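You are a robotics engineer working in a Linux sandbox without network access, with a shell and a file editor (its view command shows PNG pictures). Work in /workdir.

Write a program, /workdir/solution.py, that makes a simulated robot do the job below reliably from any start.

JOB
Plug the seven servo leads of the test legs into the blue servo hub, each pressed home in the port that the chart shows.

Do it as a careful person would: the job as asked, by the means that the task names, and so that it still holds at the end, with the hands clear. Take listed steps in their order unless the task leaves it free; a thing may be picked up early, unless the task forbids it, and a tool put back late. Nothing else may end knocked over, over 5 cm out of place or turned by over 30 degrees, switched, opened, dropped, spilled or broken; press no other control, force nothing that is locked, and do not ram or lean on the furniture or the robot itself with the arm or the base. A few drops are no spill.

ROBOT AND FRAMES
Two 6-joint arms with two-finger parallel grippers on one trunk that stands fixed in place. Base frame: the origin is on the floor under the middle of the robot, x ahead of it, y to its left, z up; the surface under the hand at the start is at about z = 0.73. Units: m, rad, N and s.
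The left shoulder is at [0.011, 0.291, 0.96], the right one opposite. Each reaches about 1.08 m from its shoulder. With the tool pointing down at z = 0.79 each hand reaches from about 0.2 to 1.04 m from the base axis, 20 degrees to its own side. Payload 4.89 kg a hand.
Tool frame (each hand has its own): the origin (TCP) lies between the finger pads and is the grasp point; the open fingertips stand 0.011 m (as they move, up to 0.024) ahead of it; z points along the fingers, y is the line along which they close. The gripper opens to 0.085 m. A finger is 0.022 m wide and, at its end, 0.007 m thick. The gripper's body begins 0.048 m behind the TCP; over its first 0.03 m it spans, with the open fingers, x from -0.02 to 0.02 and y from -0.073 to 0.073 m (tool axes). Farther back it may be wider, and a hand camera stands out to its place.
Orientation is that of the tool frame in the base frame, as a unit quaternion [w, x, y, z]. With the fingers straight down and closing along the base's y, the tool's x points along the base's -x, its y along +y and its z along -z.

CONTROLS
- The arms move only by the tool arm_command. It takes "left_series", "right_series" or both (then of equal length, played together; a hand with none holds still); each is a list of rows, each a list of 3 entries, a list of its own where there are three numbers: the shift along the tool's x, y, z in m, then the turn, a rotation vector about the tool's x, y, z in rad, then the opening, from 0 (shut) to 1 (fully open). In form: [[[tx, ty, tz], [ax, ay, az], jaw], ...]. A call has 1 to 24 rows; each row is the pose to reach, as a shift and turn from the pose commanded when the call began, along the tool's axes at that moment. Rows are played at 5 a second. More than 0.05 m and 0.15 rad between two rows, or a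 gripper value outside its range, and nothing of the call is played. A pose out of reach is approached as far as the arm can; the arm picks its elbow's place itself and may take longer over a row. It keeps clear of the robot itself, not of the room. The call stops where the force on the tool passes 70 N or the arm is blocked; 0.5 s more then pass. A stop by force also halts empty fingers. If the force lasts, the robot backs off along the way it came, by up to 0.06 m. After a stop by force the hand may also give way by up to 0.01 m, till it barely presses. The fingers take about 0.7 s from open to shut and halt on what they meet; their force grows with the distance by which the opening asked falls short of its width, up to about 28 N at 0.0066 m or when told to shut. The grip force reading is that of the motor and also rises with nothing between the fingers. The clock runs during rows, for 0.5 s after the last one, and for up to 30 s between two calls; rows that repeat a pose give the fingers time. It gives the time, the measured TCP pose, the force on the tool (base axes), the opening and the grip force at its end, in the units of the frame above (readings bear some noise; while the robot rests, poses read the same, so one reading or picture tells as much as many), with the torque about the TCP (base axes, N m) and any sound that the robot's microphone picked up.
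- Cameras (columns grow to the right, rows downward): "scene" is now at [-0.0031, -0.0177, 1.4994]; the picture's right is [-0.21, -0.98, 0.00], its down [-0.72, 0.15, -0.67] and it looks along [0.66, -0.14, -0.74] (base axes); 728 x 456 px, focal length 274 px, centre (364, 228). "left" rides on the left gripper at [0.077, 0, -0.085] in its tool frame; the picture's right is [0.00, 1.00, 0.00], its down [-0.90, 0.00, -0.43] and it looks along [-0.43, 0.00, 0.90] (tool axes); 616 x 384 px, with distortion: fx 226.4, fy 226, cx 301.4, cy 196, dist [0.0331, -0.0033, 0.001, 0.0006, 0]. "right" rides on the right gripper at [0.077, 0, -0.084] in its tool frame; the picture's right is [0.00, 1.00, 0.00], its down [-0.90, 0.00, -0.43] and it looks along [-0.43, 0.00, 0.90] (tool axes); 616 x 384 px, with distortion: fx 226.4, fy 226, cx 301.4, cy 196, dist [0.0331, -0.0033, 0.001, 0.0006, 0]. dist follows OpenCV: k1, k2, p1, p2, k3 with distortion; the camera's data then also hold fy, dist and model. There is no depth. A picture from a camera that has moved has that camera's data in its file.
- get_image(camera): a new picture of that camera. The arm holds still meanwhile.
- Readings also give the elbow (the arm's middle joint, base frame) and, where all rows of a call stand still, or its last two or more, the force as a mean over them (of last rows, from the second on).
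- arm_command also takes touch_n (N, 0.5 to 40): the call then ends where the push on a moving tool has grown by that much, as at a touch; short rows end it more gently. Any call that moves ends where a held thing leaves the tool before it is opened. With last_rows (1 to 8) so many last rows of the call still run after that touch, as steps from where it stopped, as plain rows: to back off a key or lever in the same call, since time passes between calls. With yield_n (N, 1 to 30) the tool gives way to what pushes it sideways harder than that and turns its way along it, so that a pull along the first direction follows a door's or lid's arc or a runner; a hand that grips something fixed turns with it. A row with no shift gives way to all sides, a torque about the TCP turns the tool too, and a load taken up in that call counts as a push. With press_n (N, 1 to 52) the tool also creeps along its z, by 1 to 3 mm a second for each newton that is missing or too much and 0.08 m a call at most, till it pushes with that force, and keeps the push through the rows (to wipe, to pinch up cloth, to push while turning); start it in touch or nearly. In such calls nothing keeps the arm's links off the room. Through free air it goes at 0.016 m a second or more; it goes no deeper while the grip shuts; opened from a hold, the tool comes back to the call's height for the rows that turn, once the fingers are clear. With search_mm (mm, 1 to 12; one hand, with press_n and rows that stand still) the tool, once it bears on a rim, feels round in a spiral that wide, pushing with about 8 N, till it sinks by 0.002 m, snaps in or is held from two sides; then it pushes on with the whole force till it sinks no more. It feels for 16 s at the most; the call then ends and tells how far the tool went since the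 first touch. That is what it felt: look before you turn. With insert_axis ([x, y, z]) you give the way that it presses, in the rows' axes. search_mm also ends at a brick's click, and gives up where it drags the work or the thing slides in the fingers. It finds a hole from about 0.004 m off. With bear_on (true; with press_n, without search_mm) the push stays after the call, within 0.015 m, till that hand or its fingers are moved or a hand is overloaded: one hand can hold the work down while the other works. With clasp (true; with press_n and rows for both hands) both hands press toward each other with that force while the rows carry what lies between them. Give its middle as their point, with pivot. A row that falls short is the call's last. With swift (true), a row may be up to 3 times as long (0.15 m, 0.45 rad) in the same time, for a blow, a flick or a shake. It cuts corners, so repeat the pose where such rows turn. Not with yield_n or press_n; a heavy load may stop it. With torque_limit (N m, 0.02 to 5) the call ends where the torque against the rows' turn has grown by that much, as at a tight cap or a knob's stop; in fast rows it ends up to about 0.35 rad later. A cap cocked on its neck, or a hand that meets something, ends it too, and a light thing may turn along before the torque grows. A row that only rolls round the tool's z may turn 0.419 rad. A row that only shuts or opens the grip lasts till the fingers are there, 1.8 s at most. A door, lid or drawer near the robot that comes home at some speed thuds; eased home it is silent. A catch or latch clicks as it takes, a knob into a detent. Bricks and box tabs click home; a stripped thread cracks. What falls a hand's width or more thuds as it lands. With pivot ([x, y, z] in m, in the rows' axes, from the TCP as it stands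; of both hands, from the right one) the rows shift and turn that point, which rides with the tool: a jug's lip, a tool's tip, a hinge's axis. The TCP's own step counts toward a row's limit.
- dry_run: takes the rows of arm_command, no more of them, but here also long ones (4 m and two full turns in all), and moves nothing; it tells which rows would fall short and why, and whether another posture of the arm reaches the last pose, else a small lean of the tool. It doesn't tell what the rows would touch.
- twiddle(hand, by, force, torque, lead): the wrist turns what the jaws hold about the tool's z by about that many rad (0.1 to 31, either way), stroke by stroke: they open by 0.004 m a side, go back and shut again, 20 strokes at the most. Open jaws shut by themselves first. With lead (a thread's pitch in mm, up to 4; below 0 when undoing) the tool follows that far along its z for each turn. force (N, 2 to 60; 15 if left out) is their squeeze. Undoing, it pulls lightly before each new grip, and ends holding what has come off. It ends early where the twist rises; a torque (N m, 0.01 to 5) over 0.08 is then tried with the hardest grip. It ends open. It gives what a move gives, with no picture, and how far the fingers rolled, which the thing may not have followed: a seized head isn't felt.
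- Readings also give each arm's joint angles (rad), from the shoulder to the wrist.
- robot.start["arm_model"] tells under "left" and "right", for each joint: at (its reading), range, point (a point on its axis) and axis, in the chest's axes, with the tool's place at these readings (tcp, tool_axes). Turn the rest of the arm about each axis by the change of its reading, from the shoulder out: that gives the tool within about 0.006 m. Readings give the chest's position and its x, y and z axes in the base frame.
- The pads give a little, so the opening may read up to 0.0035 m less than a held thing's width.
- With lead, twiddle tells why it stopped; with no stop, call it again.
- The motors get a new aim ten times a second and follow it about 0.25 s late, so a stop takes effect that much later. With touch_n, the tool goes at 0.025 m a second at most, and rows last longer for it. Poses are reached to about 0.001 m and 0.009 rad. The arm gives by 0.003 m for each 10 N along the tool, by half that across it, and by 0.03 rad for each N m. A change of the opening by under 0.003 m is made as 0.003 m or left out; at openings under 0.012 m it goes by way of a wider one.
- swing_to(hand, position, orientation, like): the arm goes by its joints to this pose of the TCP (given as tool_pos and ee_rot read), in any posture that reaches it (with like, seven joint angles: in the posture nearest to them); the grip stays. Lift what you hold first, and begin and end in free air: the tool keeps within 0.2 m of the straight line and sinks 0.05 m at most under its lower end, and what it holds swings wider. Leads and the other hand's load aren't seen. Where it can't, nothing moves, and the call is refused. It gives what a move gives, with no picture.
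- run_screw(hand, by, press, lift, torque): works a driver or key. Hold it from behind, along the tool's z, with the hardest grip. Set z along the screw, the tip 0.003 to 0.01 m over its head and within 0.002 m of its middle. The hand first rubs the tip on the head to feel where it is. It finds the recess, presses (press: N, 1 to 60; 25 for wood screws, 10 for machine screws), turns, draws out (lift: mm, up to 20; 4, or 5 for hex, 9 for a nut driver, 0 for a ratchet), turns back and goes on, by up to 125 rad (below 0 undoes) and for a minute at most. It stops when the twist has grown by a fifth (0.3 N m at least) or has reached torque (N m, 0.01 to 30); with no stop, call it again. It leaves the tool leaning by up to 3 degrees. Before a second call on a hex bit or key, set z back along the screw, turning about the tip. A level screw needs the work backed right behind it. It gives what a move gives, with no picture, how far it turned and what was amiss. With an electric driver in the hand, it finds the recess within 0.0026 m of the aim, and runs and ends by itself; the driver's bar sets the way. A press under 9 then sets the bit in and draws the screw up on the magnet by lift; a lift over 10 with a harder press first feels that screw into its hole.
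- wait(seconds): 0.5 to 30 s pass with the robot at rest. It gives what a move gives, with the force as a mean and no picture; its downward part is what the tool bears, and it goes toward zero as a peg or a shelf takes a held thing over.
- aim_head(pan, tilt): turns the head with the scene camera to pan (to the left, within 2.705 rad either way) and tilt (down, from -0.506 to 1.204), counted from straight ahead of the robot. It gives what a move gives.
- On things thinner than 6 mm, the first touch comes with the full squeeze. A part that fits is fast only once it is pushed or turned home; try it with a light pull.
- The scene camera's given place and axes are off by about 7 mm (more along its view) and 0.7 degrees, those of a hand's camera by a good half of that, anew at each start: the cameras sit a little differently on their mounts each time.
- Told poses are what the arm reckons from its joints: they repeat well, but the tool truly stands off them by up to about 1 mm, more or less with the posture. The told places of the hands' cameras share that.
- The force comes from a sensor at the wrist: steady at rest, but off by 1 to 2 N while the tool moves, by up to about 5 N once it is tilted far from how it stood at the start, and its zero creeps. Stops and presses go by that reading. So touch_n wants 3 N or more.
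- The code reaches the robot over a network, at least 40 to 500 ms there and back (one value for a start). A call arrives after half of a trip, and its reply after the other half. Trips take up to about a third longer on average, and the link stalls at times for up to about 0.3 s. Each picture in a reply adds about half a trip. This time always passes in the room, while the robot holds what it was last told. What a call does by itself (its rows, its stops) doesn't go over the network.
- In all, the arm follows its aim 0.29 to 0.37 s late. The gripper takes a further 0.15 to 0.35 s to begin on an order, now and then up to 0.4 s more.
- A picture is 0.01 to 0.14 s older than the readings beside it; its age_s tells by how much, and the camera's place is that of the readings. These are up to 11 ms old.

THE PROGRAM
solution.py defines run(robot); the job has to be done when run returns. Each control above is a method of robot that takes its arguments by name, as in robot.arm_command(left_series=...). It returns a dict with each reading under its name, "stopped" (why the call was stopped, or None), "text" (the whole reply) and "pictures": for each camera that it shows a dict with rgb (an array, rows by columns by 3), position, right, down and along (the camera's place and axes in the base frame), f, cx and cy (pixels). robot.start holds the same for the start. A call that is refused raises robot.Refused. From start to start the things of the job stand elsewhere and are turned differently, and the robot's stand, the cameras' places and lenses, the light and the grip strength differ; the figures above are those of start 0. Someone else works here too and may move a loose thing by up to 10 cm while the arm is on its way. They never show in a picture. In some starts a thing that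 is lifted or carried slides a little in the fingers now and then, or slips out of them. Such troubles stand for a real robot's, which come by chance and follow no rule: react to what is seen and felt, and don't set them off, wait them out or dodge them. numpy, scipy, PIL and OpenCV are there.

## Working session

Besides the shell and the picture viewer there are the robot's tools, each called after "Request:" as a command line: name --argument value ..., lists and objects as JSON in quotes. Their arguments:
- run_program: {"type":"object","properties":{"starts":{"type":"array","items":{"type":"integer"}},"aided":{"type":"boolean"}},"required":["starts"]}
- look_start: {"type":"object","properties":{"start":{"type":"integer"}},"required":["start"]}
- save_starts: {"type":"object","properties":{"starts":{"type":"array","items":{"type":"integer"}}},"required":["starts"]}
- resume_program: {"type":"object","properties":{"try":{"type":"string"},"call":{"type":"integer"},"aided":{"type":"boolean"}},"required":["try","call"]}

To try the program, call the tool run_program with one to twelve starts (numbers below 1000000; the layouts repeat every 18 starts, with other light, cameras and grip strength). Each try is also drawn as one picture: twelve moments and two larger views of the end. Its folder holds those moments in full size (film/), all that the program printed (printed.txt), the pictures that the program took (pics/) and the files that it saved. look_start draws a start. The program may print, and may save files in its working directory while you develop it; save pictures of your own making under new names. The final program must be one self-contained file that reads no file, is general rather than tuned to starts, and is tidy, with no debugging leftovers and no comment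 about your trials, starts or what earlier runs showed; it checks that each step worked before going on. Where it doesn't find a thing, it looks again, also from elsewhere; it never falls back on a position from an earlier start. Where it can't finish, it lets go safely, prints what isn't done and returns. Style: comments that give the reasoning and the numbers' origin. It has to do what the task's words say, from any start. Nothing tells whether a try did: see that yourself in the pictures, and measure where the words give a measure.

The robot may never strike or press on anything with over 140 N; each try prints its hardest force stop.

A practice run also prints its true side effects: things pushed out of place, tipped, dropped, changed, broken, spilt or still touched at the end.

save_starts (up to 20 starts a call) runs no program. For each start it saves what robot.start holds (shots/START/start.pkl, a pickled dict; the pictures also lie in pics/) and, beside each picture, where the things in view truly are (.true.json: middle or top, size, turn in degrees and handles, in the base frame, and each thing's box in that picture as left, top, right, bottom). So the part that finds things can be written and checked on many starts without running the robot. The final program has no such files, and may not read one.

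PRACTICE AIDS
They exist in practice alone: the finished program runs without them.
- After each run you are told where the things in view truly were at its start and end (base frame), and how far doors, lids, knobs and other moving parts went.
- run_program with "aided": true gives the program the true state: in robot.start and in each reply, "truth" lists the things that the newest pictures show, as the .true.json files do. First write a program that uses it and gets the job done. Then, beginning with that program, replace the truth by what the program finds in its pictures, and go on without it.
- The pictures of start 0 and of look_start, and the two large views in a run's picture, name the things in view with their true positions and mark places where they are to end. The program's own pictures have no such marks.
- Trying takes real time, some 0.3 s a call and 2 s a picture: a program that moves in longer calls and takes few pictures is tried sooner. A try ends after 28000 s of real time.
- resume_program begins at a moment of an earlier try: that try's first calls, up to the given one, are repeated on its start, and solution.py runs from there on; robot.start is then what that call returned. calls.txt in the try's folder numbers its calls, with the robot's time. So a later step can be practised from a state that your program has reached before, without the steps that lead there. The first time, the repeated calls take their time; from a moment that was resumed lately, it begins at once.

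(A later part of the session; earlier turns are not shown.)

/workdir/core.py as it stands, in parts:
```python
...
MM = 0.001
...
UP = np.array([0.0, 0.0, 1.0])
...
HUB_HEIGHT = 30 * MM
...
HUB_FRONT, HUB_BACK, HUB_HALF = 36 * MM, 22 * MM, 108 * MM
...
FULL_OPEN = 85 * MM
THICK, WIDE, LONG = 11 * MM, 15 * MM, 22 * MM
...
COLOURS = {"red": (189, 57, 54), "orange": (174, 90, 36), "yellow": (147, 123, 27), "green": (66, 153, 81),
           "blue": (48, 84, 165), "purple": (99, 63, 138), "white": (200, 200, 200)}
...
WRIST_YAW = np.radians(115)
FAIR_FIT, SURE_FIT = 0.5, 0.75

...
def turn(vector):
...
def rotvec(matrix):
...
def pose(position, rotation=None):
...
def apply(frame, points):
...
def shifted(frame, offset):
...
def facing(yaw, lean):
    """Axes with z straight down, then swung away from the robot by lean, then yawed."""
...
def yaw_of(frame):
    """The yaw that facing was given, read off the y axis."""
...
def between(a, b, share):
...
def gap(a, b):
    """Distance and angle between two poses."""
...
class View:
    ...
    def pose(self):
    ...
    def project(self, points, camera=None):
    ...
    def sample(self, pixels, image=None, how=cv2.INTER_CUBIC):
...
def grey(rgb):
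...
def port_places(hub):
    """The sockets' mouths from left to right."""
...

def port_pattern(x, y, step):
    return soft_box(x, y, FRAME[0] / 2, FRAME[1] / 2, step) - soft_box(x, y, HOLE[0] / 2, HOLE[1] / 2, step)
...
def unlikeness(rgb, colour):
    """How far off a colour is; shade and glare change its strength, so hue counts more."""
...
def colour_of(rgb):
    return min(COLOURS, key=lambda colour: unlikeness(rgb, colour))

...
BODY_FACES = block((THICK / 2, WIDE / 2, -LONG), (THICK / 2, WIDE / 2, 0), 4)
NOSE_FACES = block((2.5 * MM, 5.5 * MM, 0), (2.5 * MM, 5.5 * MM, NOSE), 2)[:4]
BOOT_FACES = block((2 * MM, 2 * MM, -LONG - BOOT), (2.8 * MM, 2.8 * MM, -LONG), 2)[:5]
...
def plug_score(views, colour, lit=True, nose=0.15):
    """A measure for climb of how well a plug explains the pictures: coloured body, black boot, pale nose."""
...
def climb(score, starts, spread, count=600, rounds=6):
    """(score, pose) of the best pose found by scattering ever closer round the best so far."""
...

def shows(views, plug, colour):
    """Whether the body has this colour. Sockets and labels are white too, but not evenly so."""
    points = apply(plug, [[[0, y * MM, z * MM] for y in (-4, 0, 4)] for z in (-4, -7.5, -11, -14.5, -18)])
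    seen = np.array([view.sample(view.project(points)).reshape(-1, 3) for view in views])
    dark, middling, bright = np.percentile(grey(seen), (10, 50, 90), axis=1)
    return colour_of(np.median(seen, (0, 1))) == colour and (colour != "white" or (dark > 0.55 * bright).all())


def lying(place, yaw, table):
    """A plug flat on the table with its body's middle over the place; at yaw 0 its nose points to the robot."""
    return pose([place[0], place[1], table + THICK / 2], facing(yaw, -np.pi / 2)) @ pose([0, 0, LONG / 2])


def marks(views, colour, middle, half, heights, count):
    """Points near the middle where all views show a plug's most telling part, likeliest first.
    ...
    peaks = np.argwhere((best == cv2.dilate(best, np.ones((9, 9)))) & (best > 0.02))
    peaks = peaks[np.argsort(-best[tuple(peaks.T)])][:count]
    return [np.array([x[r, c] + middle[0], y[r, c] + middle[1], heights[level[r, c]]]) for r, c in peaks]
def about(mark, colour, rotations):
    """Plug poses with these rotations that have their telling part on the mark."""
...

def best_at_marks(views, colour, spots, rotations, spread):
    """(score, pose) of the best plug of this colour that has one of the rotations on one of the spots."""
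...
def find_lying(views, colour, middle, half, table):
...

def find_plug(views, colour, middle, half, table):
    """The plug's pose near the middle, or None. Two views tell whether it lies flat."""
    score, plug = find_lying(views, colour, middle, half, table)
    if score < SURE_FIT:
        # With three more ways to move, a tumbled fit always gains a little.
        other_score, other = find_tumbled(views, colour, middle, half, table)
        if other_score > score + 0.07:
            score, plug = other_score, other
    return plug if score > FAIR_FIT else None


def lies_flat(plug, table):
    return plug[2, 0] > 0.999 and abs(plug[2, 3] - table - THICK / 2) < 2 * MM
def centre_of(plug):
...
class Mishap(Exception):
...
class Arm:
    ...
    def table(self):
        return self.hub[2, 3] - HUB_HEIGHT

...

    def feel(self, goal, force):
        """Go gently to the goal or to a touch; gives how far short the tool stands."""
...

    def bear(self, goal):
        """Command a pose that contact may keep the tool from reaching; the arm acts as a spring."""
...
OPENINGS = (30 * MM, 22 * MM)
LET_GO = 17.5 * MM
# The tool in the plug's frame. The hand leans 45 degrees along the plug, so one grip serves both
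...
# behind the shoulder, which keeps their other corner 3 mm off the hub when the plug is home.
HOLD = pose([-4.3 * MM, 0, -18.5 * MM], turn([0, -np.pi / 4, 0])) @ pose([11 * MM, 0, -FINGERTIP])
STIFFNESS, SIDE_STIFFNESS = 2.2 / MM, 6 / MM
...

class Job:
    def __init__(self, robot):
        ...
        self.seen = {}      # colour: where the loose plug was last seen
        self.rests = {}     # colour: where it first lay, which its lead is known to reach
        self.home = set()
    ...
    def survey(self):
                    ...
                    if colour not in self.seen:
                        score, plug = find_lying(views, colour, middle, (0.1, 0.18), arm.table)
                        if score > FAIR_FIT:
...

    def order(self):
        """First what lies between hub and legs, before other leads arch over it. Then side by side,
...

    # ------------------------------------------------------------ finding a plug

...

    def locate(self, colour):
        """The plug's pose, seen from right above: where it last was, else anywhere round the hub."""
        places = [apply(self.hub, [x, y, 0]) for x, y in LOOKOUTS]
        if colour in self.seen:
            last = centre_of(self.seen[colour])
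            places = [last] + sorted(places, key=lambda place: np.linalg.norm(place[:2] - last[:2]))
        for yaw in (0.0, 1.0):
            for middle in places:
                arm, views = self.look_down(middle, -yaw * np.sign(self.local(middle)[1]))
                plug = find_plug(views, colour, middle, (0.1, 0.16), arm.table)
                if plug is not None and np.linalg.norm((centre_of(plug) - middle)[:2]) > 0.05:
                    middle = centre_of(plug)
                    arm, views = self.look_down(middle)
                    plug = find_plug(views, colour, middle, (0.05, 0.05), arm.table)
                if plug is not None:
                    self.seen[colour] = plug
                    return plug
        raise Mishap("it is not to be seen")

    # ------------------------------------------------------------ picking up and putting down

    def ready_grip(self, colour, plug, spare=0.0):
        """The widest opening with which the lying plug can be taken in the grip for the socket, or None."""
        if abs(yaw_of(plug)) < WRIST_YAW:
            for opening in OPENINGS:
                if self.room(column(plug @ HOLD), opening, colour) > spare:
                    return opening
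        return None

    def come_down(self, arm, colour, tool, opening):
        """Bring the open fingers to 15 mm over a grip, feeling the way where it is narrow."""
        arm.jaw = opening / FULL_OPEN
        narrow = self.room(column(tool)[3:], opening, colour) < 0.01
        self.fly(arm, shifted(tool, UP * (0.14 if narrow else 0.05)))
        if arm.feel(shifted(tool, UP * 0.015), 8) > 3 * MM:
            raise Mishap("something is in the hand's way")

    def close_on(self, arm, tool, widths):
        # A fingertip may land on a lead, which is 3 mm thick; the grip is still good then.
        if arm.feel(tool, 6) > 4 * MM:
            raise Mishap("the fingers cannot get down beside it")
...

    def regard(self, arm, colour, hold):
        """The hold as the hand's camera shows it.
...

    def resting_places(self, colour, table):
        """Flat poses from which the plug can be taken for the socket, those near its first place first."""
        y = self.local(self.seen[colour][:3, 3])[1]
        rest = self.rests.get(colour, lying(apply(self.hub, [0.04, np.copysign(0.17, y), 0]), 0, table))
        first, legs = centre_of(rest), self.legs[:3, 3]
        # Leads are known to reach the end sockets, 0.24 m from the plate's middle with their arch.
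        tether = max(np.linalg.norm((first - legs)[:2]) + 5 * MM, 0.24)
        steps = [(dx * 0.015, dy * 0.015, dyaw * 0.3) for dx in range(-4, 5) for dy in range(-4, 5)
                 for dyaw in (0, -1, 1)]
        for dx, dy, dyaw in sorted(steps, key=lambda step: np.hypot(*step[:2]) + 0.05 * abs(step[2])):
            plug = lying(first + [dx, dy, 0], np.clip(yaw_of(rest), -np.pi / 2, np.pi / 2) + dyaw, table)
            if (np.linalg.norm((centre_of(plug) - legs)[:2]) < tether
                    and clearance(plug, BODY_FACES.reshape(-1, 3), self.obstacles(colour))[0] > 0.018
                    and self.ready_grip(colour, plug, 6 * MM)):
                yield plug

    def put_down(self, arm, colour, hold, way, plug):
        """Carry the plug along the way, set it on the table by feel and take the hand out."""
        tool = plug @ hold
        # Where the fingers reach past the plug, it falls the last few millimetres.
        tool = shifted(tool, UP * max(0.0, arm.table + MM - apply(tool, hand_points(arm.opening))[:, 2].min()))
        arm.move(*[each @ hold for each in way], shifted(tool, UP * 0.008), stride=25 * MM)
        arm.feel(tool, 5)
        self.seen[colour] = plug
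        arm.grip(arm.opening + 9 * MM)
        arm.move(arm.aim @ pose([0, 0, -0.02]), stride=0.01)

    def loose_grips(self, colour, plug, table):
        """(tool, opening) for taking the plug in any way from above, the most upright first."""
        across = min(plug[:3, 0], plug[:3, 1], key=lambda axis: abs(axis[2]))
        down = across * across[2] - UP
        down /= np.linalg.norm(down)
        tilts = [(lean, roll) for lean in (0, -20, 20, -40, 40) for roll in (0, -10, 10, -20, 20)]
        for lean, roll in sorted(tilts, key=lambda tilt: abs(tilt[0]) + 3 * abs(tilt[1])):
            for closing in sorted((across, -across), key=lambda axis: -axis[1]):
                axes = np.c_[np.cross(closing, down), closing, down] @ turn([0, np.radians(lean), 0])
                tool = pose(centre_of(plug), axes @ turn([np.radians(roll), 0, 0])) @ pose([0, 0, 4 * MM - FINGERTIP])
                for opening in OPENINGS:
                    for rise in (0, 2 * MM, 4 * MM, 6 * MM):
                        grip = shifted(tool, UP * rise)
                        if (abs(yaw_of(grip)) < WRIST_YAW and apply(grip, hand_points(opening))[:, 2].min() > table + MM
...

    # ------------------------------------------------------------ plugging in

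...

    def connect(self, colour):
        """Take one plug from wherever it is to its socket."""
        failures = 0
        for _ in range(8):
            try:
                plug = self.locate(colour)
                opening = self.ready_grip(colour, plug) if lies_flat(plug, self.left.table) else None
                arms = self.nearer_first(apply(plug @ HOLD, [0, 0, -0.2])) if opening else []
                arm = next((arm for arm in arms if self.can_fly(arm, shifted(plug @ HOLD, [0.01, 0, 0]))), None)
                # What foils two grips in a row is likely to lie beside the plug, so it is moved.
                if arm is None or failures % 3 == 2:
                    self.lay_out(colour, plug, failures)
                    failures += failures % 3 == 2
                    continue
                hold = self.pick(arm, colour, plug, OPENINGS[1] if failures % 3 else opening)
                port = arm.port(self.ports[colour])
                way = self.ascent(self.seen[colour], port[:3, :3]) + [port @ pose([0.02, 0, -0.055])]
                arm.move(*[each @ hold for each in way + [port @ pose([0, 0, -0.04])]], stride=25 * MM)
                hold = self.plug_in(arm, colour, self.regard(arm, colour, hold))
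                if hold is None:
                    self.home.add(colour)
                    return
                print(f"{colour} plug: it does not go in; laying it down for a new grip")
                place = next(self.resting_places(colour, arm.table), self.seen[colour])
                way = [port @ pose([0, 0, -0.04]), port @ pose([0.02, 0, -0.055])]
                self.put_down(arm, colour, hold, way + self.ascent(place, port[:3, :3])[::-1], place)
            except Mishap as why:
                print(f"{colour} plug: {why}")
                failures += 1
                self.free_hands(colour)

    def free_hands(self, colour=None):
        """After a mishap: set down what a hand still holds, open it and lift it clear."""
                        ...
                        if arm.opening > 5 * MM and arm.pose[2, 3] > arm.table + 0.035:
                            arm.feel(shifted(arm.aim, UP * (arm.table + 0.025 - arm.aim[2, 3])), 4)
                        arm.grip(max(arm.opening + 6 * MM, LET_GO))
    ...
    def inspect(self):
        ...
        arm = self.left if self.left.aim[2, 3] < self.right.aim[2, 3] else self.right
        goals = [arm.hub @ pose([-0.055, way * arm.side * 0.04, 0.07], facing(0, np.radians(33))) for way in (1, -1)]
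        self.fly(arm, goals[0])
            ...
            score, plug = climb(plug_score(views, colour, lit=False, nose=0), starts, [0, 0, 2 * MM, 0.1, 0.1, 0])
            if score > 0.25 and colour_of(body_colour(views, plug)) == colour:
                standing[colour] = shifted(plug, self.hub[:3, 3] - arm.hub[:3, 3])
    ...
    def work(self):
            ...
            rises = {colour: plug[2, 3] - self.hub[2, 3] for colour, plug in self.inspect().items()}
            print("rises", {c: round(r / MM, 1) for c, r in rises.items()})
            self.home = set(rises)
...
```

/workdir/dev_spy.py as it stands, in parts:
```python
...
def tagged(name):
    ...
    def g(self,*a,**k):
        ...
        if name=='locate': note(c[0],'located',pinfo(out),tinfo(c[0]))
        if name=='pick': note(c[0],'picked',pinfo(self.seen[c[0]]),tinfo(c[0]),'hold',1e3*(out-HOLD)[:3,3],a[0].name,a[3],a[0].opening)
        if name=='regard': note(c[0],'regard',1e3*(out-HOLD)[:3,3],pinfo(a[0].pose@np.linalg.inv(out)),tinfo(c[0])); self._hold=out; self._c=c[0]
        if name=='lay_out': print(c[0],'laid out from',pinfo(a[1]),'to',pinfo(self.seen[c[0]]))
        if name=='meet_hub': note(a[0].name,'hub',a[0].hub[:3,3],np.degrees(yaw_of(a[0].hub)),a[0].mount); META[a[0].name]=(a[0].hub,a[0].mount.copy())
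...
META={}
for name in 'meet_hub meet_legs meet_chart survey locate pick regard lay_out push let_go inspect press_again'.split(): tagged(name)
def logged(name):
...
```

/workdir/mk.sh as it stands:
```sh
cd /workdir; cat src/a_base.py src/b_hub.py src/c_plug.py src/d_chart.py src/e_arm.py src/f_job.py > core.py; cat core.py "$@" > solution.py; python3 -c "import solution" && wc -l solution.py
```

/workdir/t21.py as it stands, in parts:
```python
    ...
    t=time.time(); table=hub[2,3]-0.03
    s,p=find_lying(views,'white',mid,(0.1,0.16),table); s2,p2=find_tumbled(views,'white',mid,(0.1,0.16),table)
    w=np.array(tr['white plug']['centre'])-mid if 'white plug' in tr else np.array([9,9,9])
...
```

View /workdir/v/a.png

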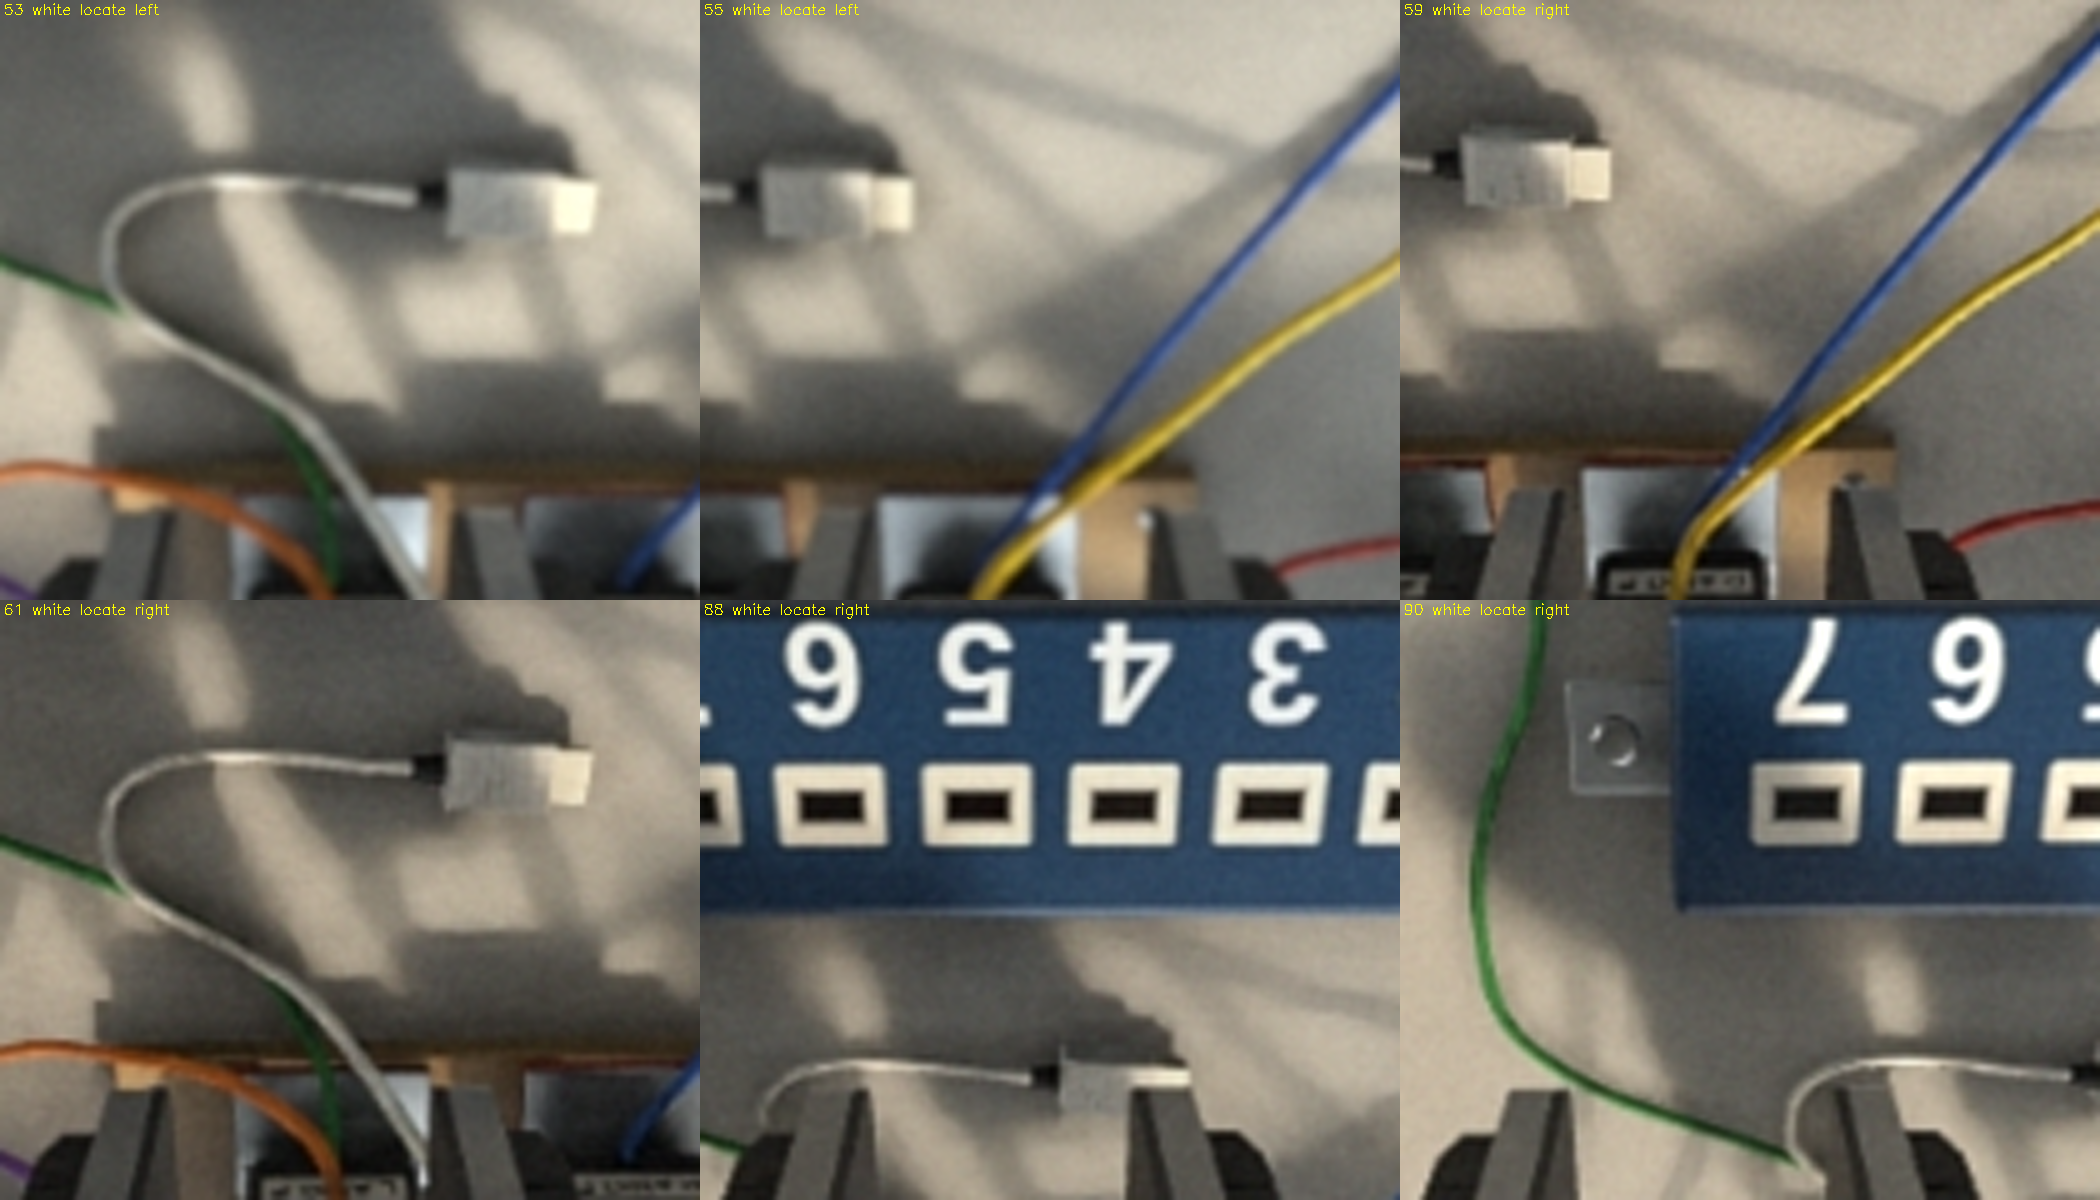

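```bash
cd /workdir && cp -r src src_v1 && python3 - <<'E'
s=open('src/c_plug.py').read()
old=s[s.index('def shows'):s.index('def lying')]
new='''def shows(views, plug, colour):
    """Whether the body has this colour, as far as leads and glare leave it to be seen.

    Sockets and numerals are white too, but hold black or blue. So white must be white all over,
    with nothing darker than a shadow makes it: 0.35 of the brightest.
    """
    points = apply(plug, [[[0, y * MM, z * MM] for y in (-4, 0, 4) for z in (-4, -7.5, -11, -14.5, -18)]])
    seen = np.concatenate([view.sample(view.project(points)) for view in views])
    right = (colour_of(seen) == colour) & (grey(seen) > 0.35 * grey(seen).max(1, keepdims=True))
    return right.mean() > (0.88 if colour == "white" else 0.5)


'''
s=s.replace(old,new)
s=s.replace('''    return min(COLOURS, key=lambda colour: unlikeness(rgb, colour))''','''    return np.array(list(COLOURS))[np.argmin([unlikeness(rgb, colour) for colour in COLOURS], 0)]''')
old=s[s.index('def find_plug'):s.index('def lies_flat')]
new='''def find_plug(views, colour, middle, half, table):
    """(score, pose) of the plug near the middle. Two views tell whether it lies flat."""
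    score, plug = find_lying(views, colour, middle, half, table)
    if score > SURE_FIT:
        return score, plug
    # With three more ways to move, a tumbled fit always gains a little: that is taken off.
    other_score, other = find_tumbled(views, colour, middle, half, table)
    return (other_score - 0.07, other) if other_score - 0.07 > score else (score, plug)


'''
s=s.replace(old,new)
open('src/c_plug.py','w').write(s)

s=open('src/a_base.py').read()
s=s.replace('FAIR_FIT, SURE_FIT = 0.5, 0.75','POOR_FIT, FAIR_FIT, SURE_FIT = 0.35, 0.45, 0.75')
open('src/a_base.py','w').write(s)

s=open('src/e_arm.py').read()
old=s[s.index('    def feel'):s.index('    def bear')]
new='''    def feel(self, force, *goals):
        """Go gently through the goals or to a touch; gives how far short of the last the tool stands."""
        try:
            self.move(*goals, stride=5 * MM, touch_n=force)
        except Stopped:
            pass
        return gap(self.pose, goals[-1])[0]

'''
s=s.replace(old,new)
open('src/e_arm.py','w').write(s)

s=open('src/f_job.py').read()
s=s.replace('''HOLD = pose([-4.3 * MM, 0, -18.5 * MM], turn([0, -np.pi / 4, 0])) @ pose([11 * MM, 0, -FINGERTIP])''','''CORNER = pose([-11 * MM, 0, FINGERTIP])
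HOLD = pose([-4.3 * MM, 0, -18.5 * MM], turn([0, -np.pi / 4, 0])) @ np.linalg.inv(CORNER)''')
s=s.replace('''LET_GO = 17.5 * MM''','''LET_GO, CAGE = 17.5 * MM, 19 * MM''')
s=s.replace("# colour: where it first lay, which its lead is known to reach","# colour: where it last lay flat, which its lead is known to reach")
old=s[s.index('    def order'):s.index('    # ------------------------------------------------------------ finding a plug')]
new='''    def hemmed_in(self, plug):
        """Whether the plug lies between hub and legs."""
        x, y, _ = self.local(plug[:3, 3])
        return x > HUB_BACK and abs(y) < HUB_HALF

    def order(self):
        """First what lies between hub and legs, before other leads arch over it. Then side by side,
        the plug that passes most sockets first, so that none is carried under a lead."""
        def rank(colour):
            if colour not in self.seen or self.hemmed_in(self.seen[colour]):
                return 0, 0
            return (1, self.ports[colour]) if self.local(self.seen[colour][:3, 3])[1] < 0 else (2, -self.ports[colour])

        return sorted(self.ports, key=rank)

'''
s=s.replace(old,new)
old=s[s.index('    def locate'):s.index('    def regard')]
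new='''    def locate(self, colour):
        """The plug's pose, seen from right above: where it last was, else anywhere round the hub."""
        places = [apply(self.hub, [x, y, 0]) for x, y in LOOKOUTS]
        if colour in self.seen:
            last = centre_of(self.seen[colour])
            places = [last] + sorted(places, key=lambda place: np.linalg.norm(place[:2] - last[:2]))
        best, found = POOR_FIT, None
        # A second round, with the hand turned, looks past what hid the plug in the first.
        for yaw, middle in product((0.0, 1.0), places):
            yaw *= -np.sign(self.local(middle)[1])
            arm, views = self.look_down(middle, yaw)
            score, plug = find_plug(views, colour, middle, (0.1, 0.16), arm.table)
            if score > POOR_FIT and np.linalg.norm((centre_of(plug) - middle)[:2]) > 0.05:
                arm, views = self.look_down(centre_of(plug), yaw)
                score, plug = find_plug(views, colour, centre_of(plug), (0.05, 0.05), arm.table)
            if score > best:
                best, found = score, plug
            if best > FAIR_FIT:
                break
        if found is not None:
            self.seen[colour] = found
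            if lies_flat(found, arm.table):
                self.rests[colour] = found
        return found

    # ------------------------------------------------------------ picking up and putting down

    def ready_grip(self, colour, plug, spare=0.0):
        """The widest opening with which the lying plug can be taken in the grip for the socket, or None."""
        if abs(yaw_of(plug)) < WRIST_YAW:
            for opening in OPENINGS:
                if self.room(column(plug @ HOLD), opening, colour) > spare:
                    return opening
        return None

    def behind_first(self, plug):
        """The arms, first the one on whose side the wrist would be in the grip for the socket."""
        return self.nearer_first(apply(plug @ HOLD, [0, 0, -0.2]))

    def come_down(self, arm, colour, tool, opening):
        """Bring the open fingers to 15 mm over a grip, feeling the way where it is narrow."""
        arm.jaw = opening / FULL_OPEN
        narrow = self.room(column(tool)[3:], opening, colour) < 0.01
        self.fly(arm, shifted(tool, UP * (0.14 if narrow else 0.05)))
        if arm.feel(8, shifted(tool, UP * 0.015)) > 3 * MM:
            raise Mishap("something is in the hand's way")

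    def close_on(self, arm, tool, widths):
        # A fingertip may land on a lead, which is 3 mm thick; the grip is still good then.
        if arm.feel(6, tool) > 4 * MM:
            raise Mishap("the fingers cannot get down beside it")
        arm.grip(0)
        if not widths[0] < arm.opening < widths[1]:
            raise Mishap(f"the fingers shut to {arm.opening / MM:.1f} mm")

    def pick(self, arm, colour, expected):
        """Take the lying plug that the open fingers stand over; gives the tool's pose in the plug's frame."""
        # It may have been moved meanwhile, and this arm has its own idea of the table's height.
        view = arm.look()
        score, plug = climb(plug_score([view], colour), lying(centre_of(expected), yaw_of(expected), arm.table),
                            [0, 8 * MM, 8 * MM, 0.35, 0, 0])
        if score < POOR_FIT or not shows([view], plug, colour):
            raise Mishap("it is no longer where it was")
        self.seen[colour] = plug
        # Where the hand has no room to follow the plug's turn, the pads turn it back as they shut.
        tools = (lying(centre_of(plug), yaw_of(each), arm.table) @ HOLD for each in (plug, expected))
        tool = next((each for each in tools if self.room(each, arm.opening, colour) > -1.5 * MM), None)
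        if tool is None:
            raise Mishap("it has shifted into a tight place")
        arm.move(raised(tool, arm.aim[2, 3]), stride=5 * MM)
        self.close_on(arm, tool, (WIDE - 1.5 * MM, WIDE + 1.2 * MM))
        self.seen[colour] = tool @ np.linalg.inv(HOLD)
        # The pads have turned the plug along them and pushed it to their middle.
        hold = np.linalg.inv(self.seen[colour]) @ arm.pose
        return pose([hold[0, 3], 0, hold[2, 3]], turn([0, rotvec(hold[:3, :3])[1], 0]))

'''
s=s.replace(old,new)
old=s[s.index('    def resting_places'):s.index('    # ------------------------------------------------------------ plugging in')]
new='''    def resting_places(self, colour, table):
        """Flat poses from which the plug can be taken for the socket, those most like its last one first."""
        y = self.local(self.seen[colour][:3, 3])[1]
        rest = self.rests.get(colour, lying(apply(self.hub, [0.04, np.copysign(0.17, y), 0]), 0, table))
        middle, legs = centre_of(rest), self.legs[:3, 3]
        # Leads are known to reach the end sockets, 0.24 m from the plate's middle with their arch.
        tether = max(np.linalg.norm((middle - legs)[:2]) + 5 * MM, 0.24)
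        shifts = sorted(product(np.arange(-10, 11) * 0.012, repeat=2), key=lambda shift: np.hypot(*shift))

        def free(plug):
            return (np.linalg.norm((centre_of(plug) - legs)[:2]) < tether
                    and clearance(plug, BODY_FACES.reshape(-1, 3), self.obstacles(colour))[0] > 0.018
                    and self.ready_grip(colour, plug, 6 * MM))

        places = []
        for yaw in yaw_of(rest) + np.arange(-18, 19) * 0.26:
            if abs(yaw) < WRIST_YAW - 0.2:
                places += islice(filter(free, (lying(middle + [*shift, 0], yaw, table) for shift in shifts)), 6)
        # A turn counts as far as it moves the lead 5 cm behind the plug.
        return sorted(places, key=lambda plug: np.linalg.norm(centre_of(plug) - middle) + 0.05 * gap(plug, rest)[1])

    def put_down(self, arm, colour, hold, way, plug):
        """Carry the plug along the way and set it on the table by feel."""
        tool = plug @ hold
        # Where the fingers reach past the plug, it falls the last few millimetres.
        tool = off_table(tool, arm.opening, arm.table)
        arm.move(*[each @ hold for each in way], shifted(tool, UP * 0.006), stride=25 * MM)
        arm.feel(5, tool)
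        self.seen[colour] = plug

    def release(self, arm):
        arm.grip(arm.opening + 9 * MM)
        arm.move(arm.aim @ pose([0, 0, -0.02]), stride=0.01)

    def lean_over(self, arm, plug):
        """Change from any grip to the lean for the socket, turning about the fingers' lower corner.

        The palm bends the lead as it comes down, so the fingers stay close round the plug meanwhile.
        """
        arm.grip(CAGE)
        start, end = arm.aim @ CORNER, plug @ HOLD @ CORNER
        way = [between(start, end, share) @ np.linalg.inv(CORNER) for share in np.linspace(0.1, 1, 10)]
        if arm.feel(10, *[off_table(tool, CAGE, arm.table + MM) for tool in way]) > 3 * MM:
            raise Mishap("the hand has no room to lean")

    def loose_grips(self, colour, plug, table):
        """(tool, opening) for taking the plug in any way from above, the most upright first."""
        across = min(plug[:3, 1], plug[:3, 0], key=lambda axis: abs(axis[2]))
        down = across * across[2] - UP
        down /= np.linalg.norm(down)
        tilts = [(lean, roll) for lean in (0, -20, 20, -40, 40) for roll in (0, -10, 10, -20, 20)]
        for lean, roll in sorted(tilts, key=lambda tilt: abs(tilt[0]) + 3 * abs(tilt[1])):
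            for closing in (across, -across):
                axes = np.c_[np.cross(closing, down), closing, down] @ turn([0, np.radians(lean), 0])
                tool = pose(centre_of(plug), axes @ turn([np.radians(roll), 0, 0])) @ pose([0, 0, 4 * MM - FINGERTIP])
                for opening in OPENINGS:
                    grip = off_table(tool, opening, table)
                    for grip in (shifted(grip, UP * rise) for rise in (0, 2 * MM, 4 * MM)):
                        if abs(yaw_of(grip)) < WRIST_YAW and self.room(column(grip), opening, colour) > 0:
                            yield grip, opening
                            break

    def lay_out(self, colour, plug, failures):
        """Take the plug in any grip and set it down in a flat, free place; gives the arm and that place."""
        table = self.left.table
        places = self.resting_places(colour, table)
        grips = list(islice(self.loose_grips(colour, plug, table), 24))
        if failures > 1:
            # What foils two grips in a row is likely to lie beside the plug: another grip, another place.
            places = [place for place in places if np.linalg.norm(centre_of(place) - centre_of(plug)) > 0.01]
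            grips = grips[2 * failures - 2:] + grips[:2 * failures - 2]
        # A plug on its side cannot be laid flat, as the hand would lie on the table. Leaning by
        # 45 degrees it is past its balance and falls flat.
        for rolls in ((0, 180), (45, -45, 135, -135)):
            for (tool, opening), place, roll in product(grips, places, rolls):
                goal = place @ pose([0, 0, 0], turn([0, 0, np.radians(roll)]))
                end = shifted(goal @ np.linalg.inv(plug) @ tool, UP * 8 * MM)
                if (abs(yaw_of(end)) > WRIST_YAW or abs(yaw_of(end) - yaw_of(tool)) > 2.9 or end[2, 2] > -0.55
                        or apply(end, hand_points(WIDE))[:, 2].min() < table - 4 * MM
                        or self.room(column(end), opening, colour) < 0):
                    continue
                for arm in self.behind_first(place):
                    if self.can_fly(arm, tool, shifted(tool, UP * 0.05), end):
                        self.come_down(arm, colour, tool, opening)
                        self.close_on(arm, tool, (THICK - 3 * MM, WIDE + 6 * MM))
                        way = [shifted(plug, UP * 0.008), shifted(goal, UP * 0.008)]
                        if not lies_flat(plug, table) or gap(plug, goal)[0] > 0.07:
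                            way = self.ascent(plug, plug[:3, :3]) + self.ascent(goal, goal[:3, :3])[::-1]
                        self.put_down(arm, colour, np.linalg.inv(plug) @ arm.pose, way, goal)
                        return arm, lying(centre_of(place), yaw_of(place), arm.table)
        raise Mishap("the fingers cannot get at it")

    def take(self, colour, plug, failures):
        """(arm, hold) with the plug in the grip for the socket, or None if it had first to be laid flat."""
        flat = lies_flat(plug, self.left.table)
        opening = flat and not self.hemmed_in(plug) and failures % 3 < 2 and self.ready_grip(colour, plug)
        for arm in self.behind_first(plug) if opening else ():
            if self.can_fly(arm, shifted(plug @ HOLD, [0.01, 0, 0])):
                self.come_down(arm, colour, plug @ HOLD, OPENINGS[1] if failures % 3 else opening)
                return arm, self.pick(arm, colour, plug)
        arm, place = self.lay_out(colour, plug, failures)
        if flat and arm.aim[:3, 1] @ place[:3, 1] > 0.9 and arm.reaches(place @ HOLD):
            self.lean_over(arm, place)
            return arm, self.pick(arm, colour, place)
        return self.release(arm)

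'''
s=s.replace(old,new)
old=s[s.index('    def connect'):s.index('    def free_hands')]
new='''    def connect(self, colour):
        """Take one plug from wherever it is to its socket."""
        failures = 0
        for _ in range(6):
            try:
                plug = self.locate(colour)
                if plug is None:
                    return print(f"{colour} plug: it is not to be seen")
                taken = self.take(colour, plug, failures)
                if taken is None:
                    failures += failures % 3 == 2
                    continue
                arm, hold = taken
                port = arm.port(self.ports[colour])
                lane = [port @ pose([0.02, 0, -0.055]), port @ pose([0, 0, -0.04])]
                arm.move(*[each @ hold for each in self.ascent(self.seen[colour], port[:3, :3]) + lane], stride=25 * MM)
                hold = self.plug_in(arm, colour, self.regard(arm, colour, hold))
                if hold is None:
                    return self.home.add(colour)
                print(f"{colour} plug: it does not go in; laying it down for a new grip")
                place = (self.resting_places(colour, arm.table) + [self.seen[colour]])[0]
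                self.put_down(arm, colour, hold, (self.ascent(place, port[:3, :3]) + lane)[::-1], place)
                self.release(arm)
            except Mishap as why:
                print(f"{colour} plug: {why}")
                failures += 1
                self.free_hands(colour)

'''
s=s.replace(old,new)
s=s.replace("arm.feel(shifted(arm.aim, UP * (arm.table + 0.025 - arm.aim[2, 3])), 4)","arm.feel(4, shifted(arm.aim, UP * (arm.table + 0.025 - arm.aim[2, 3])))")
s=s.replace('''class Job:''','''def off_table(tool, opening, table):
    """The pose, raised as far as is needed to keep the fingers 1 mm over the table."""
    return shifted(tool, UP * max(0.0, table + MM - apply(tool, hand_points(opening))[:, 2].min()))


class Job:''')
s=s.replace("facing(0, np.radians(33))) for way in (1, -1)]","facing(0, np.radians(42))) for way in (1, -1)]")
s=s.replace('''            if score > 0.25 and colour_of(body_colour(views, plug)) == colour:''','''            # White hardly stands out from the table, but it hides the socket's black hole.
            if (score > 0.25 or colour == "white") and shows(views, arm.port(index) @ pose([0, 0, 3 * MM]), colour):''')
s=s.replace("{c: round(r / MM, 1) for c, r in rises.items()}","' '.join('%s %.1f' % (c[0], r / MM) for c, r in rises.items())")
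open('src/f_job.py','w').write(s)
s=open('dev_spy.py').read()
s=s.replace("a[0].name,a[3],a[0].opening)","a[0].name,a[0].opening)")
s=s.replace("'to',pinfo(self.seen[c[0]]))","'to',pinfo(self.seen[c[0]])[:32],out[0].name)").replace("pinfo(a[1]),'to'","pinfo(a[1]),'to'")
s=s.replace("lay_out push","lay_out lean_over push")
open('dev_spy.py','w').write(s)
E
sh mk.sh dev_spy.py; grep -n "body_colour" core.py
cat > t23.py <<'E'
from t20 import *
import core,glob
# inspection pictures: presence
for run in sorted(glob.glob('runs/015_start*')):
  M=pickle.load(open(f'{run}/meta.pkl','rb')); ports=M['state'][2]
  for n,views,mid,hub,tr in pairs(run,'inspect'):
    print(run[-7:],n,[ (c[0],bool(shows(views,pose(port_places(hub)[i],hub[:3,:3]@facing(0,0))@pose([0,0,3*MM]),c))) for c,i in ports.items()])
E
python3 t23.py
export OMP_NUM_THREADS=1; (python3 t21.py runs/015_start11 22 > o1.txt; python3 t21.py runs/015_start5 12 >> o1.txt) & (python3 t21.py runs/015_start2 10 > o2.txt; python3 t21.py runs/015_start13 22 >> o2.txt); wait; cat o1.txt o2.txt | cut -c1-40 | paste - - -
```

```text
1307 solution.py
start11 387 [('p', True), ('o', True), ('g', True), ('w', False), ('b', True), ('y', True), ('r', True)]
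start11 448 [('p', True), ('o', True), ('g', True), ('w', False), ('b', True), ('y', True), ('r', True)]
start11 537 [('p', True), ('o', True), ('g', True), ('w', True), ('b', True), ('y', True), ('r', True)]
start13 254 [('p', True), ('o', True), ('g', True), ('w', True), ('b', True), ('y', True), ('r', True)]
start13 897 [('p', True), ('o', True), ('g', True), ('w', True), ('b', True), ('y', True), ('r', True)]
start13 1541 [('p', True), ('o', True), ('g', True), ('w', True), ('b', True), ('y', True), ('r', True)]
start13 2185 [('p', True), ('o', True), ('g', True), ('w', True), ('b', True), ('y', True), ('r', True)]
_start2 338 [('p', True), ('o', True), ('g', True), ('w', False), ('b', True), ('y', True), ('r', True)]
_start2 462 [('p', True), ('o', True), ('g', True), ('w', False), ('b', True), ('y', True), ('r', True)]
_start2 586 [('p', True), ('o', True), ('g', True), ('w', False), ('b', True), ('y', True), ('r', True)]
_start2 710 [('p', True), ('o', True), ('g', True), ('w', False), ('b', True), ('y', True), ('r', True)]
_start5 277 [('p', True), ('o', True), ('g', True), ('w', True), ('b', True), ('y', True), ('r', True)]
start11 38 -- 0.29  134 | 0.34  130 [ 0.	start11 44 in 0.58    1 | 0.58    1 [ 0.	start11 49 -- 0.29  317 | 0.37   72 [ 0.
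start11 55 in 0.47    1 | 0.48    1 [ 0.	start11 61 in 0.53    1 | 0.53    1 [ 0.	start11 66 -- 0.32  131 | 0.00  nan None
start11 72 -- 0.29  133 | 0.34  129 [ 0.	start11 77 in 0.36   44 | 0.39  119 [-0.	start11 84 in 0.35    2 | 0.42    2 [ 0.
start11 90 in 0.38    1 | 0.43    6 [ 0.	start11 95 -- 0.31  131 | 0.00  nan None	start11 100 in 0.59    0 | 0.58    1 [ 0
start11 106 -- 0.26  206 | 0.33  263 [ 0	start11 111 in 0.35    2 | 0.38  119 [-0	start11 118 in 0.35    2 | 0.38  120 [-0
start11 124 in 0.39   66 | 0.38   18 [ 0	start11 131 in 0.39    0 | 0.42    7 [ 0	start11 137 in 0.38   61 | 0.37    2 [ 0
start11 143 -- 0.31  131 | 0.30  195 [-0	start11 148 in 0.58    1 | 0.53    2 [ 0	start11 153 in 0.37   17 | 0.43    7 [ 0
start11 160 in 0.39    1 | 0.42    6 [ 0	_start5 38 -- 0.40    8 | 0.51   12 [ 0.	_start5 44 in 0.64    1 | 0.60    1 [ 0.
_start5 49 -- 0.28  226 | 0.35  275 [ 0.	_start5 54 in 0.61    1 | 0.59    6 [ 0.	_start5 60 -- 0.31  247 | 0.36  361 [0.2
_start5 66 -- 0.23  196 | 0.33  342 [ 0.	_start5 72 -- 0.40    9 | 0.48   15 [ 0.	_start5 77 in 0.67    2 | 0.67    2 [ 0.
_start5 90 in 0.68    2 | 0.68    2 [ 0.	_start5 95 in 0.70    2 | 0.00  nan None	_start2 38 -- 0.39    2 | 0.42   13 [ 0.
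_start2 44 in 0.69    2 | 0.70    2 [ 0.	_start2 49 -- 0.29  166 | 0.58  155 [-0.	_start2 55 in 0.74    2 | 0.76    2 [ 0.
_start2 70 in 0.76    2 | 0.76    3 [ 0.	_start2 84 in 0.75    2 | 0.76    2 [ 0.	_start2 90 in 0.66    1 | 0.65    2 [ 0.
_start2 105 in 0.58    2 | 0.60    3 [ 0	_start2 111 in 0.76    2 | 0.77    2 [ 0	_start2 125 in 0.76    2 | 0.76    3 [ 0
start13 39 -- 0.39    2 | 0.44    4 [ 0.	start13 45 in 0.68    2 | 0.69    1 [ 0.	start13 50 -- 0.29  266 | 0.31  265 [-0.
start13 56 in 0.73    2 | 0.73    2 [ 0.	start13 61 in 0.28  143 | 0.33  126 [-0.	start13 68 in 0.65    2 | 0.66    4 [ 0.
start13 73 in 0.73    2 | 0.74    2 [ 0.	start13 259 in 0.33  189 | 0.33  152 [0.	start13 265 in 0.38  178 | 0.00  nan Non
start13 270 in 0.30   44 | 0.40   63 [-0	start13 276 -- 0.28  411 | 0.38  414 [0.	start13 281 -- 0.25  158 | 0.40  264 [0.
start13 287 -- 0.20  246 | 0.32   72 [ 0	start13 292 -- 0.24  242 | 0.30  293 [ 0	start13 298 in 0.29  162 | 0.33  166 [ 0
start13 304 in 0.30  181 | 0.29  167 [ 0	start13 309 in 0.27   40 | 0.38   15 [-0	start13 315 -- 0.00  nan | 0.30  272 [0.
start13 320 -- 0.20  180 | 0.32   98 [0.	start13 326 -- 0.21  127 | 0.37   97 [ 0	start13 331 -- 0.22  144 | 0.42  160 [ 0
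start13 339 in 0.33  189 | 0.33  162 [0.		
```

```bash
cd /workdir && grep "_start2 49" o2.txt; python3 - <<'E'
s=open('src/c_plug.py').read()
old=s[s.index('def best_at_marks'):s.index('def lies_flat')]
new='''def best_at_marks(views, colour, hub, spots, rotations, spread):
    """(score, pose) of the best plug of this colour that has one of the rotations on one of the spots."""
    def sifted(fits):
        # A plug's middle is 5.5 mm from anything that it lies on; 3 mm allow for the fit's error.
        fits = [(value, plug) for value, plug in fits if shows(views, plug, colour)
                and centre_of(plug)[2] > ground(hub, centre_of(plug)) + 2.5 * MM]
        return sorted(fits, key=lambda fit: -fit[0])

    score = plug_score(views, colour)
    rough = sifted(climb(score, about(spot, colour, rotations), spread, 300, 2) for spot in spots)
    return (sifted(climb(score, plug, spread) for _, plug in rough[:2]) + [(0.0, None)])[0]


def find_lying(views, colour, hub, middle, half):
    """(score, pose) of this plug lying flat on the table near the middle."""
    spots = marks(views, colour, middle, half, [table_of(hub) + THICK / 2], 3)
    rotations = [facing(yaw, -np.pi / 2) for yaw in np.radians(np.arange(0, 360, 10))]
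    return best_at_marks(views, colour, hub, spots, rotations, [0, 4 * MM, 4 * MM, 0.2, 0, 0])


def find_tumbled(views, colour, hub, middle, half):
    """(score, pose) of this plug in any attitude: on its side, on the hub, or propped up by its lead."""
    spots = marks(views, colour, middle, half, table_of(hub) + np.arange(6, 70, 3) * MM, 3)
    rotations = Rotation.from_quat(np.random.default_rng(0).normal(size=(1200, 4))).as_matrix()
    return best_at_marks(views, colour, hub, spots, rotations, [3 * MM] * 3 + [0.3] * 3)


def find_plug(views, colour, hub, middle, half):
    """(score, pose) of the plug near the middle. Two views tell whether it lies flat."""
    score, plug = find_lying(views, colour, hub, middle, half)
    if score > SURE_FIT:
        return score, plug
    # With three more ways to move, a tumbled fit always gains a little: that is taken off.
    other_score, other = find_tumbled(views, colour, hub, middle, half)
    return (other_score - 0.07, other) if other_score - 0.07 > score else (score, plug)


'''
s=s.replace(old,new)
s=s.replace('''    peaks = peaks[np.argsort(-best[tuple(peaks.T)])][:count]''','''    # Sockets, screws and the other boots are dark spots too.
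    peaks = peaks[np.argsort(-best[tuple(peaks.T)])][:10 * count if colour == "white" else count]''')
open('src/c_plug.py','w').write(s)
s=open('src/b_hub.py').read()
s=s.replace('''def port_pattern(''','''def table_of(hub):
    return hub[2, 3] - HUB_HEIGHT


def ground(hub, point):
    """The height of what lies under a point: the hub's top or the table."""
    x, y, _ = apply(np.linalg.inv(hub), point)
    return hub[2, 3] if -HUB_FRONT < x < HUB_BACK and abs(y) < HUB_HALF else table_of(hub)


def port_pattern(''',1)
open('src/b_hub.py','w').write(s)
s=open('src/e_arm.py').read()
s=s.replace("return self.hub[2, 3] - HUB_HEIGHT","return table_of(self.hub)")
open('src/e_arm.py','w').write(s)
s=open('src/f_job.py').read()
s=s.replace("find_lying(views, colour, middle, (0.1, 0.18), arm.table)","find_lying(views, colour, arm.hub, middle, (0.1, 0.18))")
s=s.replace("find_plug(views, colour, middle, (0.1, 0.16), arm.table)","find_plug(views, colour, arm.hub, middle, (0.1, 0.16))")
s=s.replace("find_plug(views, colour, centre_of(plug), (0.05, 0.05), arm.table)","find_plug(views, colour, arm.hub, centre_of(plug), (0.05, 0.05))")
open('src/f_job.py','w').write(s)
s=open('t21.py').read()
s=s.replace("'white',mid,(0.1,0.16),table","'white',hub,mid,(0.1,0.16)")
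open('t21.py','w').write(s)
E
sh mk.sh dev_spy.py; python3 t21.py runs/015_start2 5
cat > t24.py <<'E'
# plan test: for all layouts, what does take() do for each plug
import pickle,glob,json,time
from core import *
np.set_printoptions(precision=3,suppress=True,linewidth=200)
class R: pass
for run in sorted(glob.glob('runs/015_start*')):
    M=pickle.load(open(f'{run}/meta.pkl','rb'))
    r=R(); r.start=pickle.load(open('shots/0/start.pkl','rb'))
    J=Job(r); J.legs,J.furniture,J.ports,J.seen,J.rests=M['state']; J.hub=J.left.hub=M['left'][0]; J.right.hub=M['right'][0]
    for c in ('white','green'):
        if c in J.seen:
            p=J.seen[c]; t=time.time(); P=J.resting_places(c,J.left.table); t=time.time()-t
            g=next(J.loose_grips(c,p,J.left.table))
            print(run,c,J.local(centre_of(p)),round(np.degrees(yaw_of(p))),J.ready_grip(c,p),len(P),'%.1fs'%t,[(1e3*(centre_of(q)-centre_of(p))[:2],round(np.degrees(yaw_of(q)))) for q in P[:3]],np.degrees(yaw_of(g[0])),g[0][2,2:],g[1])
E
python3 t24.py
```

```text
_start2 49 -- 0.29  166 | 0.58  155 [-0.003 -0.059  0.005] 2.1s
1322 solution.py
_start2 38 -- 0.39    2 | 0.42   13 [ 0.081  0.07  -0.018] 2.1s
_start2 44 in 0.69    2 | 0.70    2 [ 0.087  0.062 -0.024] 2.1s
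_start2 49 -- 0.29  281 | 0.58  155 [-0.003 -0.059  0.005] 2.1s
_start2 55 in 0.74    2 | 0.76    2 [ 0.089  0.062 -0.027] 2.2s
_start2 70 in 0.76    2 | 0.76    3 [ 0.072  0.06  -0.024] 2.2s
runs/015_start11 white [ 0.076  0.003 -0.025] -93 0.03 66 4.0s [(array([0., 0.]), -93), (array([  0., -12.]), -93), (array([ 0., 12.]), -93)] -93.24462246391687 [-1.     0.755] 0.03
runs/015_start11 green [-0.058 -0.137 -0.025] 4 None 68 1.9s [(array([0., 0.]), -26), (array([ 12., -24.]), -11), (array([0., 0.]), -40)] 4.206498122451264 [-1.     0.755] 0.03
runs/015_start13 white [ 0.084  0.064 -0.025] -92 0.03 62 4.5s [(array([0., 0.]), -92), (array([  0., -12.]), -92), (array([ 0., 12.]), -92)] -92.15636382828916 [-1.     0.755] 0.03
runs/015_start13 green [-0.048 -0.186 -0.025] -7 0.03 82 0.9s [(array([0., 0.]), -7), (array([ 0., 12.]), -7), (array([12.,  0.]), -7)] -6.532318522001925 [-1.     0.755] 0.03
runs/015_start2 white [ 0.087  0.061 -0.025] -83 None 66 4.6s [(array([0., 0.]), -98), (array([  0., -12.]), -98), (array([ 0., 12.]), -98)] -83.04900797108773 [-1.     0.756] 0.03
runs/015_start2 green [-0.077 -0.192 -0.025] -2 0.03 84 0.2s [(array([0., 0.]), -2), (array([ 0., 12.]), -2), (array([12.,  0.]), -2)] -2.2076831538667308 [-1.     0.756] 0.03
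runs/015_start5 green [-0.075 -0.199 -0.025] 6 0.03 84 0.2s [(array([0., 0.]), 6), (array([ 0., 12.]), 6), (array([12.,  0.]), 6)] 6.018736362386543 [-1.     0.755] 0.03
```

```bash
cd /workdir && cat > t25.py <<'E'
from t20 import *
from sheet import sheet
def draw(views,p,half=40,s=6):
    ims=[]
    for v in views:
        c=v.project(centre_of(p)).astype(int); x0,y0=max(c[0]-half,0),max(c[1]-half,0)
        im=np.clip(v.rgb[y0:y0+2*half,x0:x0+2*half,::-1],0,255).astype(np.uint8); im=cv2.resize(im,None,fx=s,fy=s,interpolation=cv2.INTER_CUBIC)
        im=cv2.copyMakeBorder(im,0,2*half*s-im.shape[0],0,2*half*s-im.shape[1],0)
        for F,col in((BODY_FACES,(0,255,0)),(BOOT_FACES,(0,0,255)),(NOSE_FACES,(255,255,0))):
            for f in F: cv2.polylines(im,[((v.project(apply(p,f))-[x0,y0]+.5)*s).astype(np.int32)],False,col,1)
        ims.append(im)
    return ims
if __name__=='__main__':
    n,views,mid,hub,tr=[p for p in pairs('runs/015_start2','survey') if p[0]==49][0]
    s,p=find_tumbled(views,'white',hub,mid,(0.1,0.16)); print(s,p)
    sheet(draw(views,p),'v/a.png',2)
E
python3 t25.py
```

```text
0.5842182671489888 [[-0.14   0.967  0.212  0.555]
 [ 0.69  -0.058  0.722 -0.202]
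 [ 0.71   0.247 -0.659  0.758]
 [ 0.     0.     0.     1.   ]]
```

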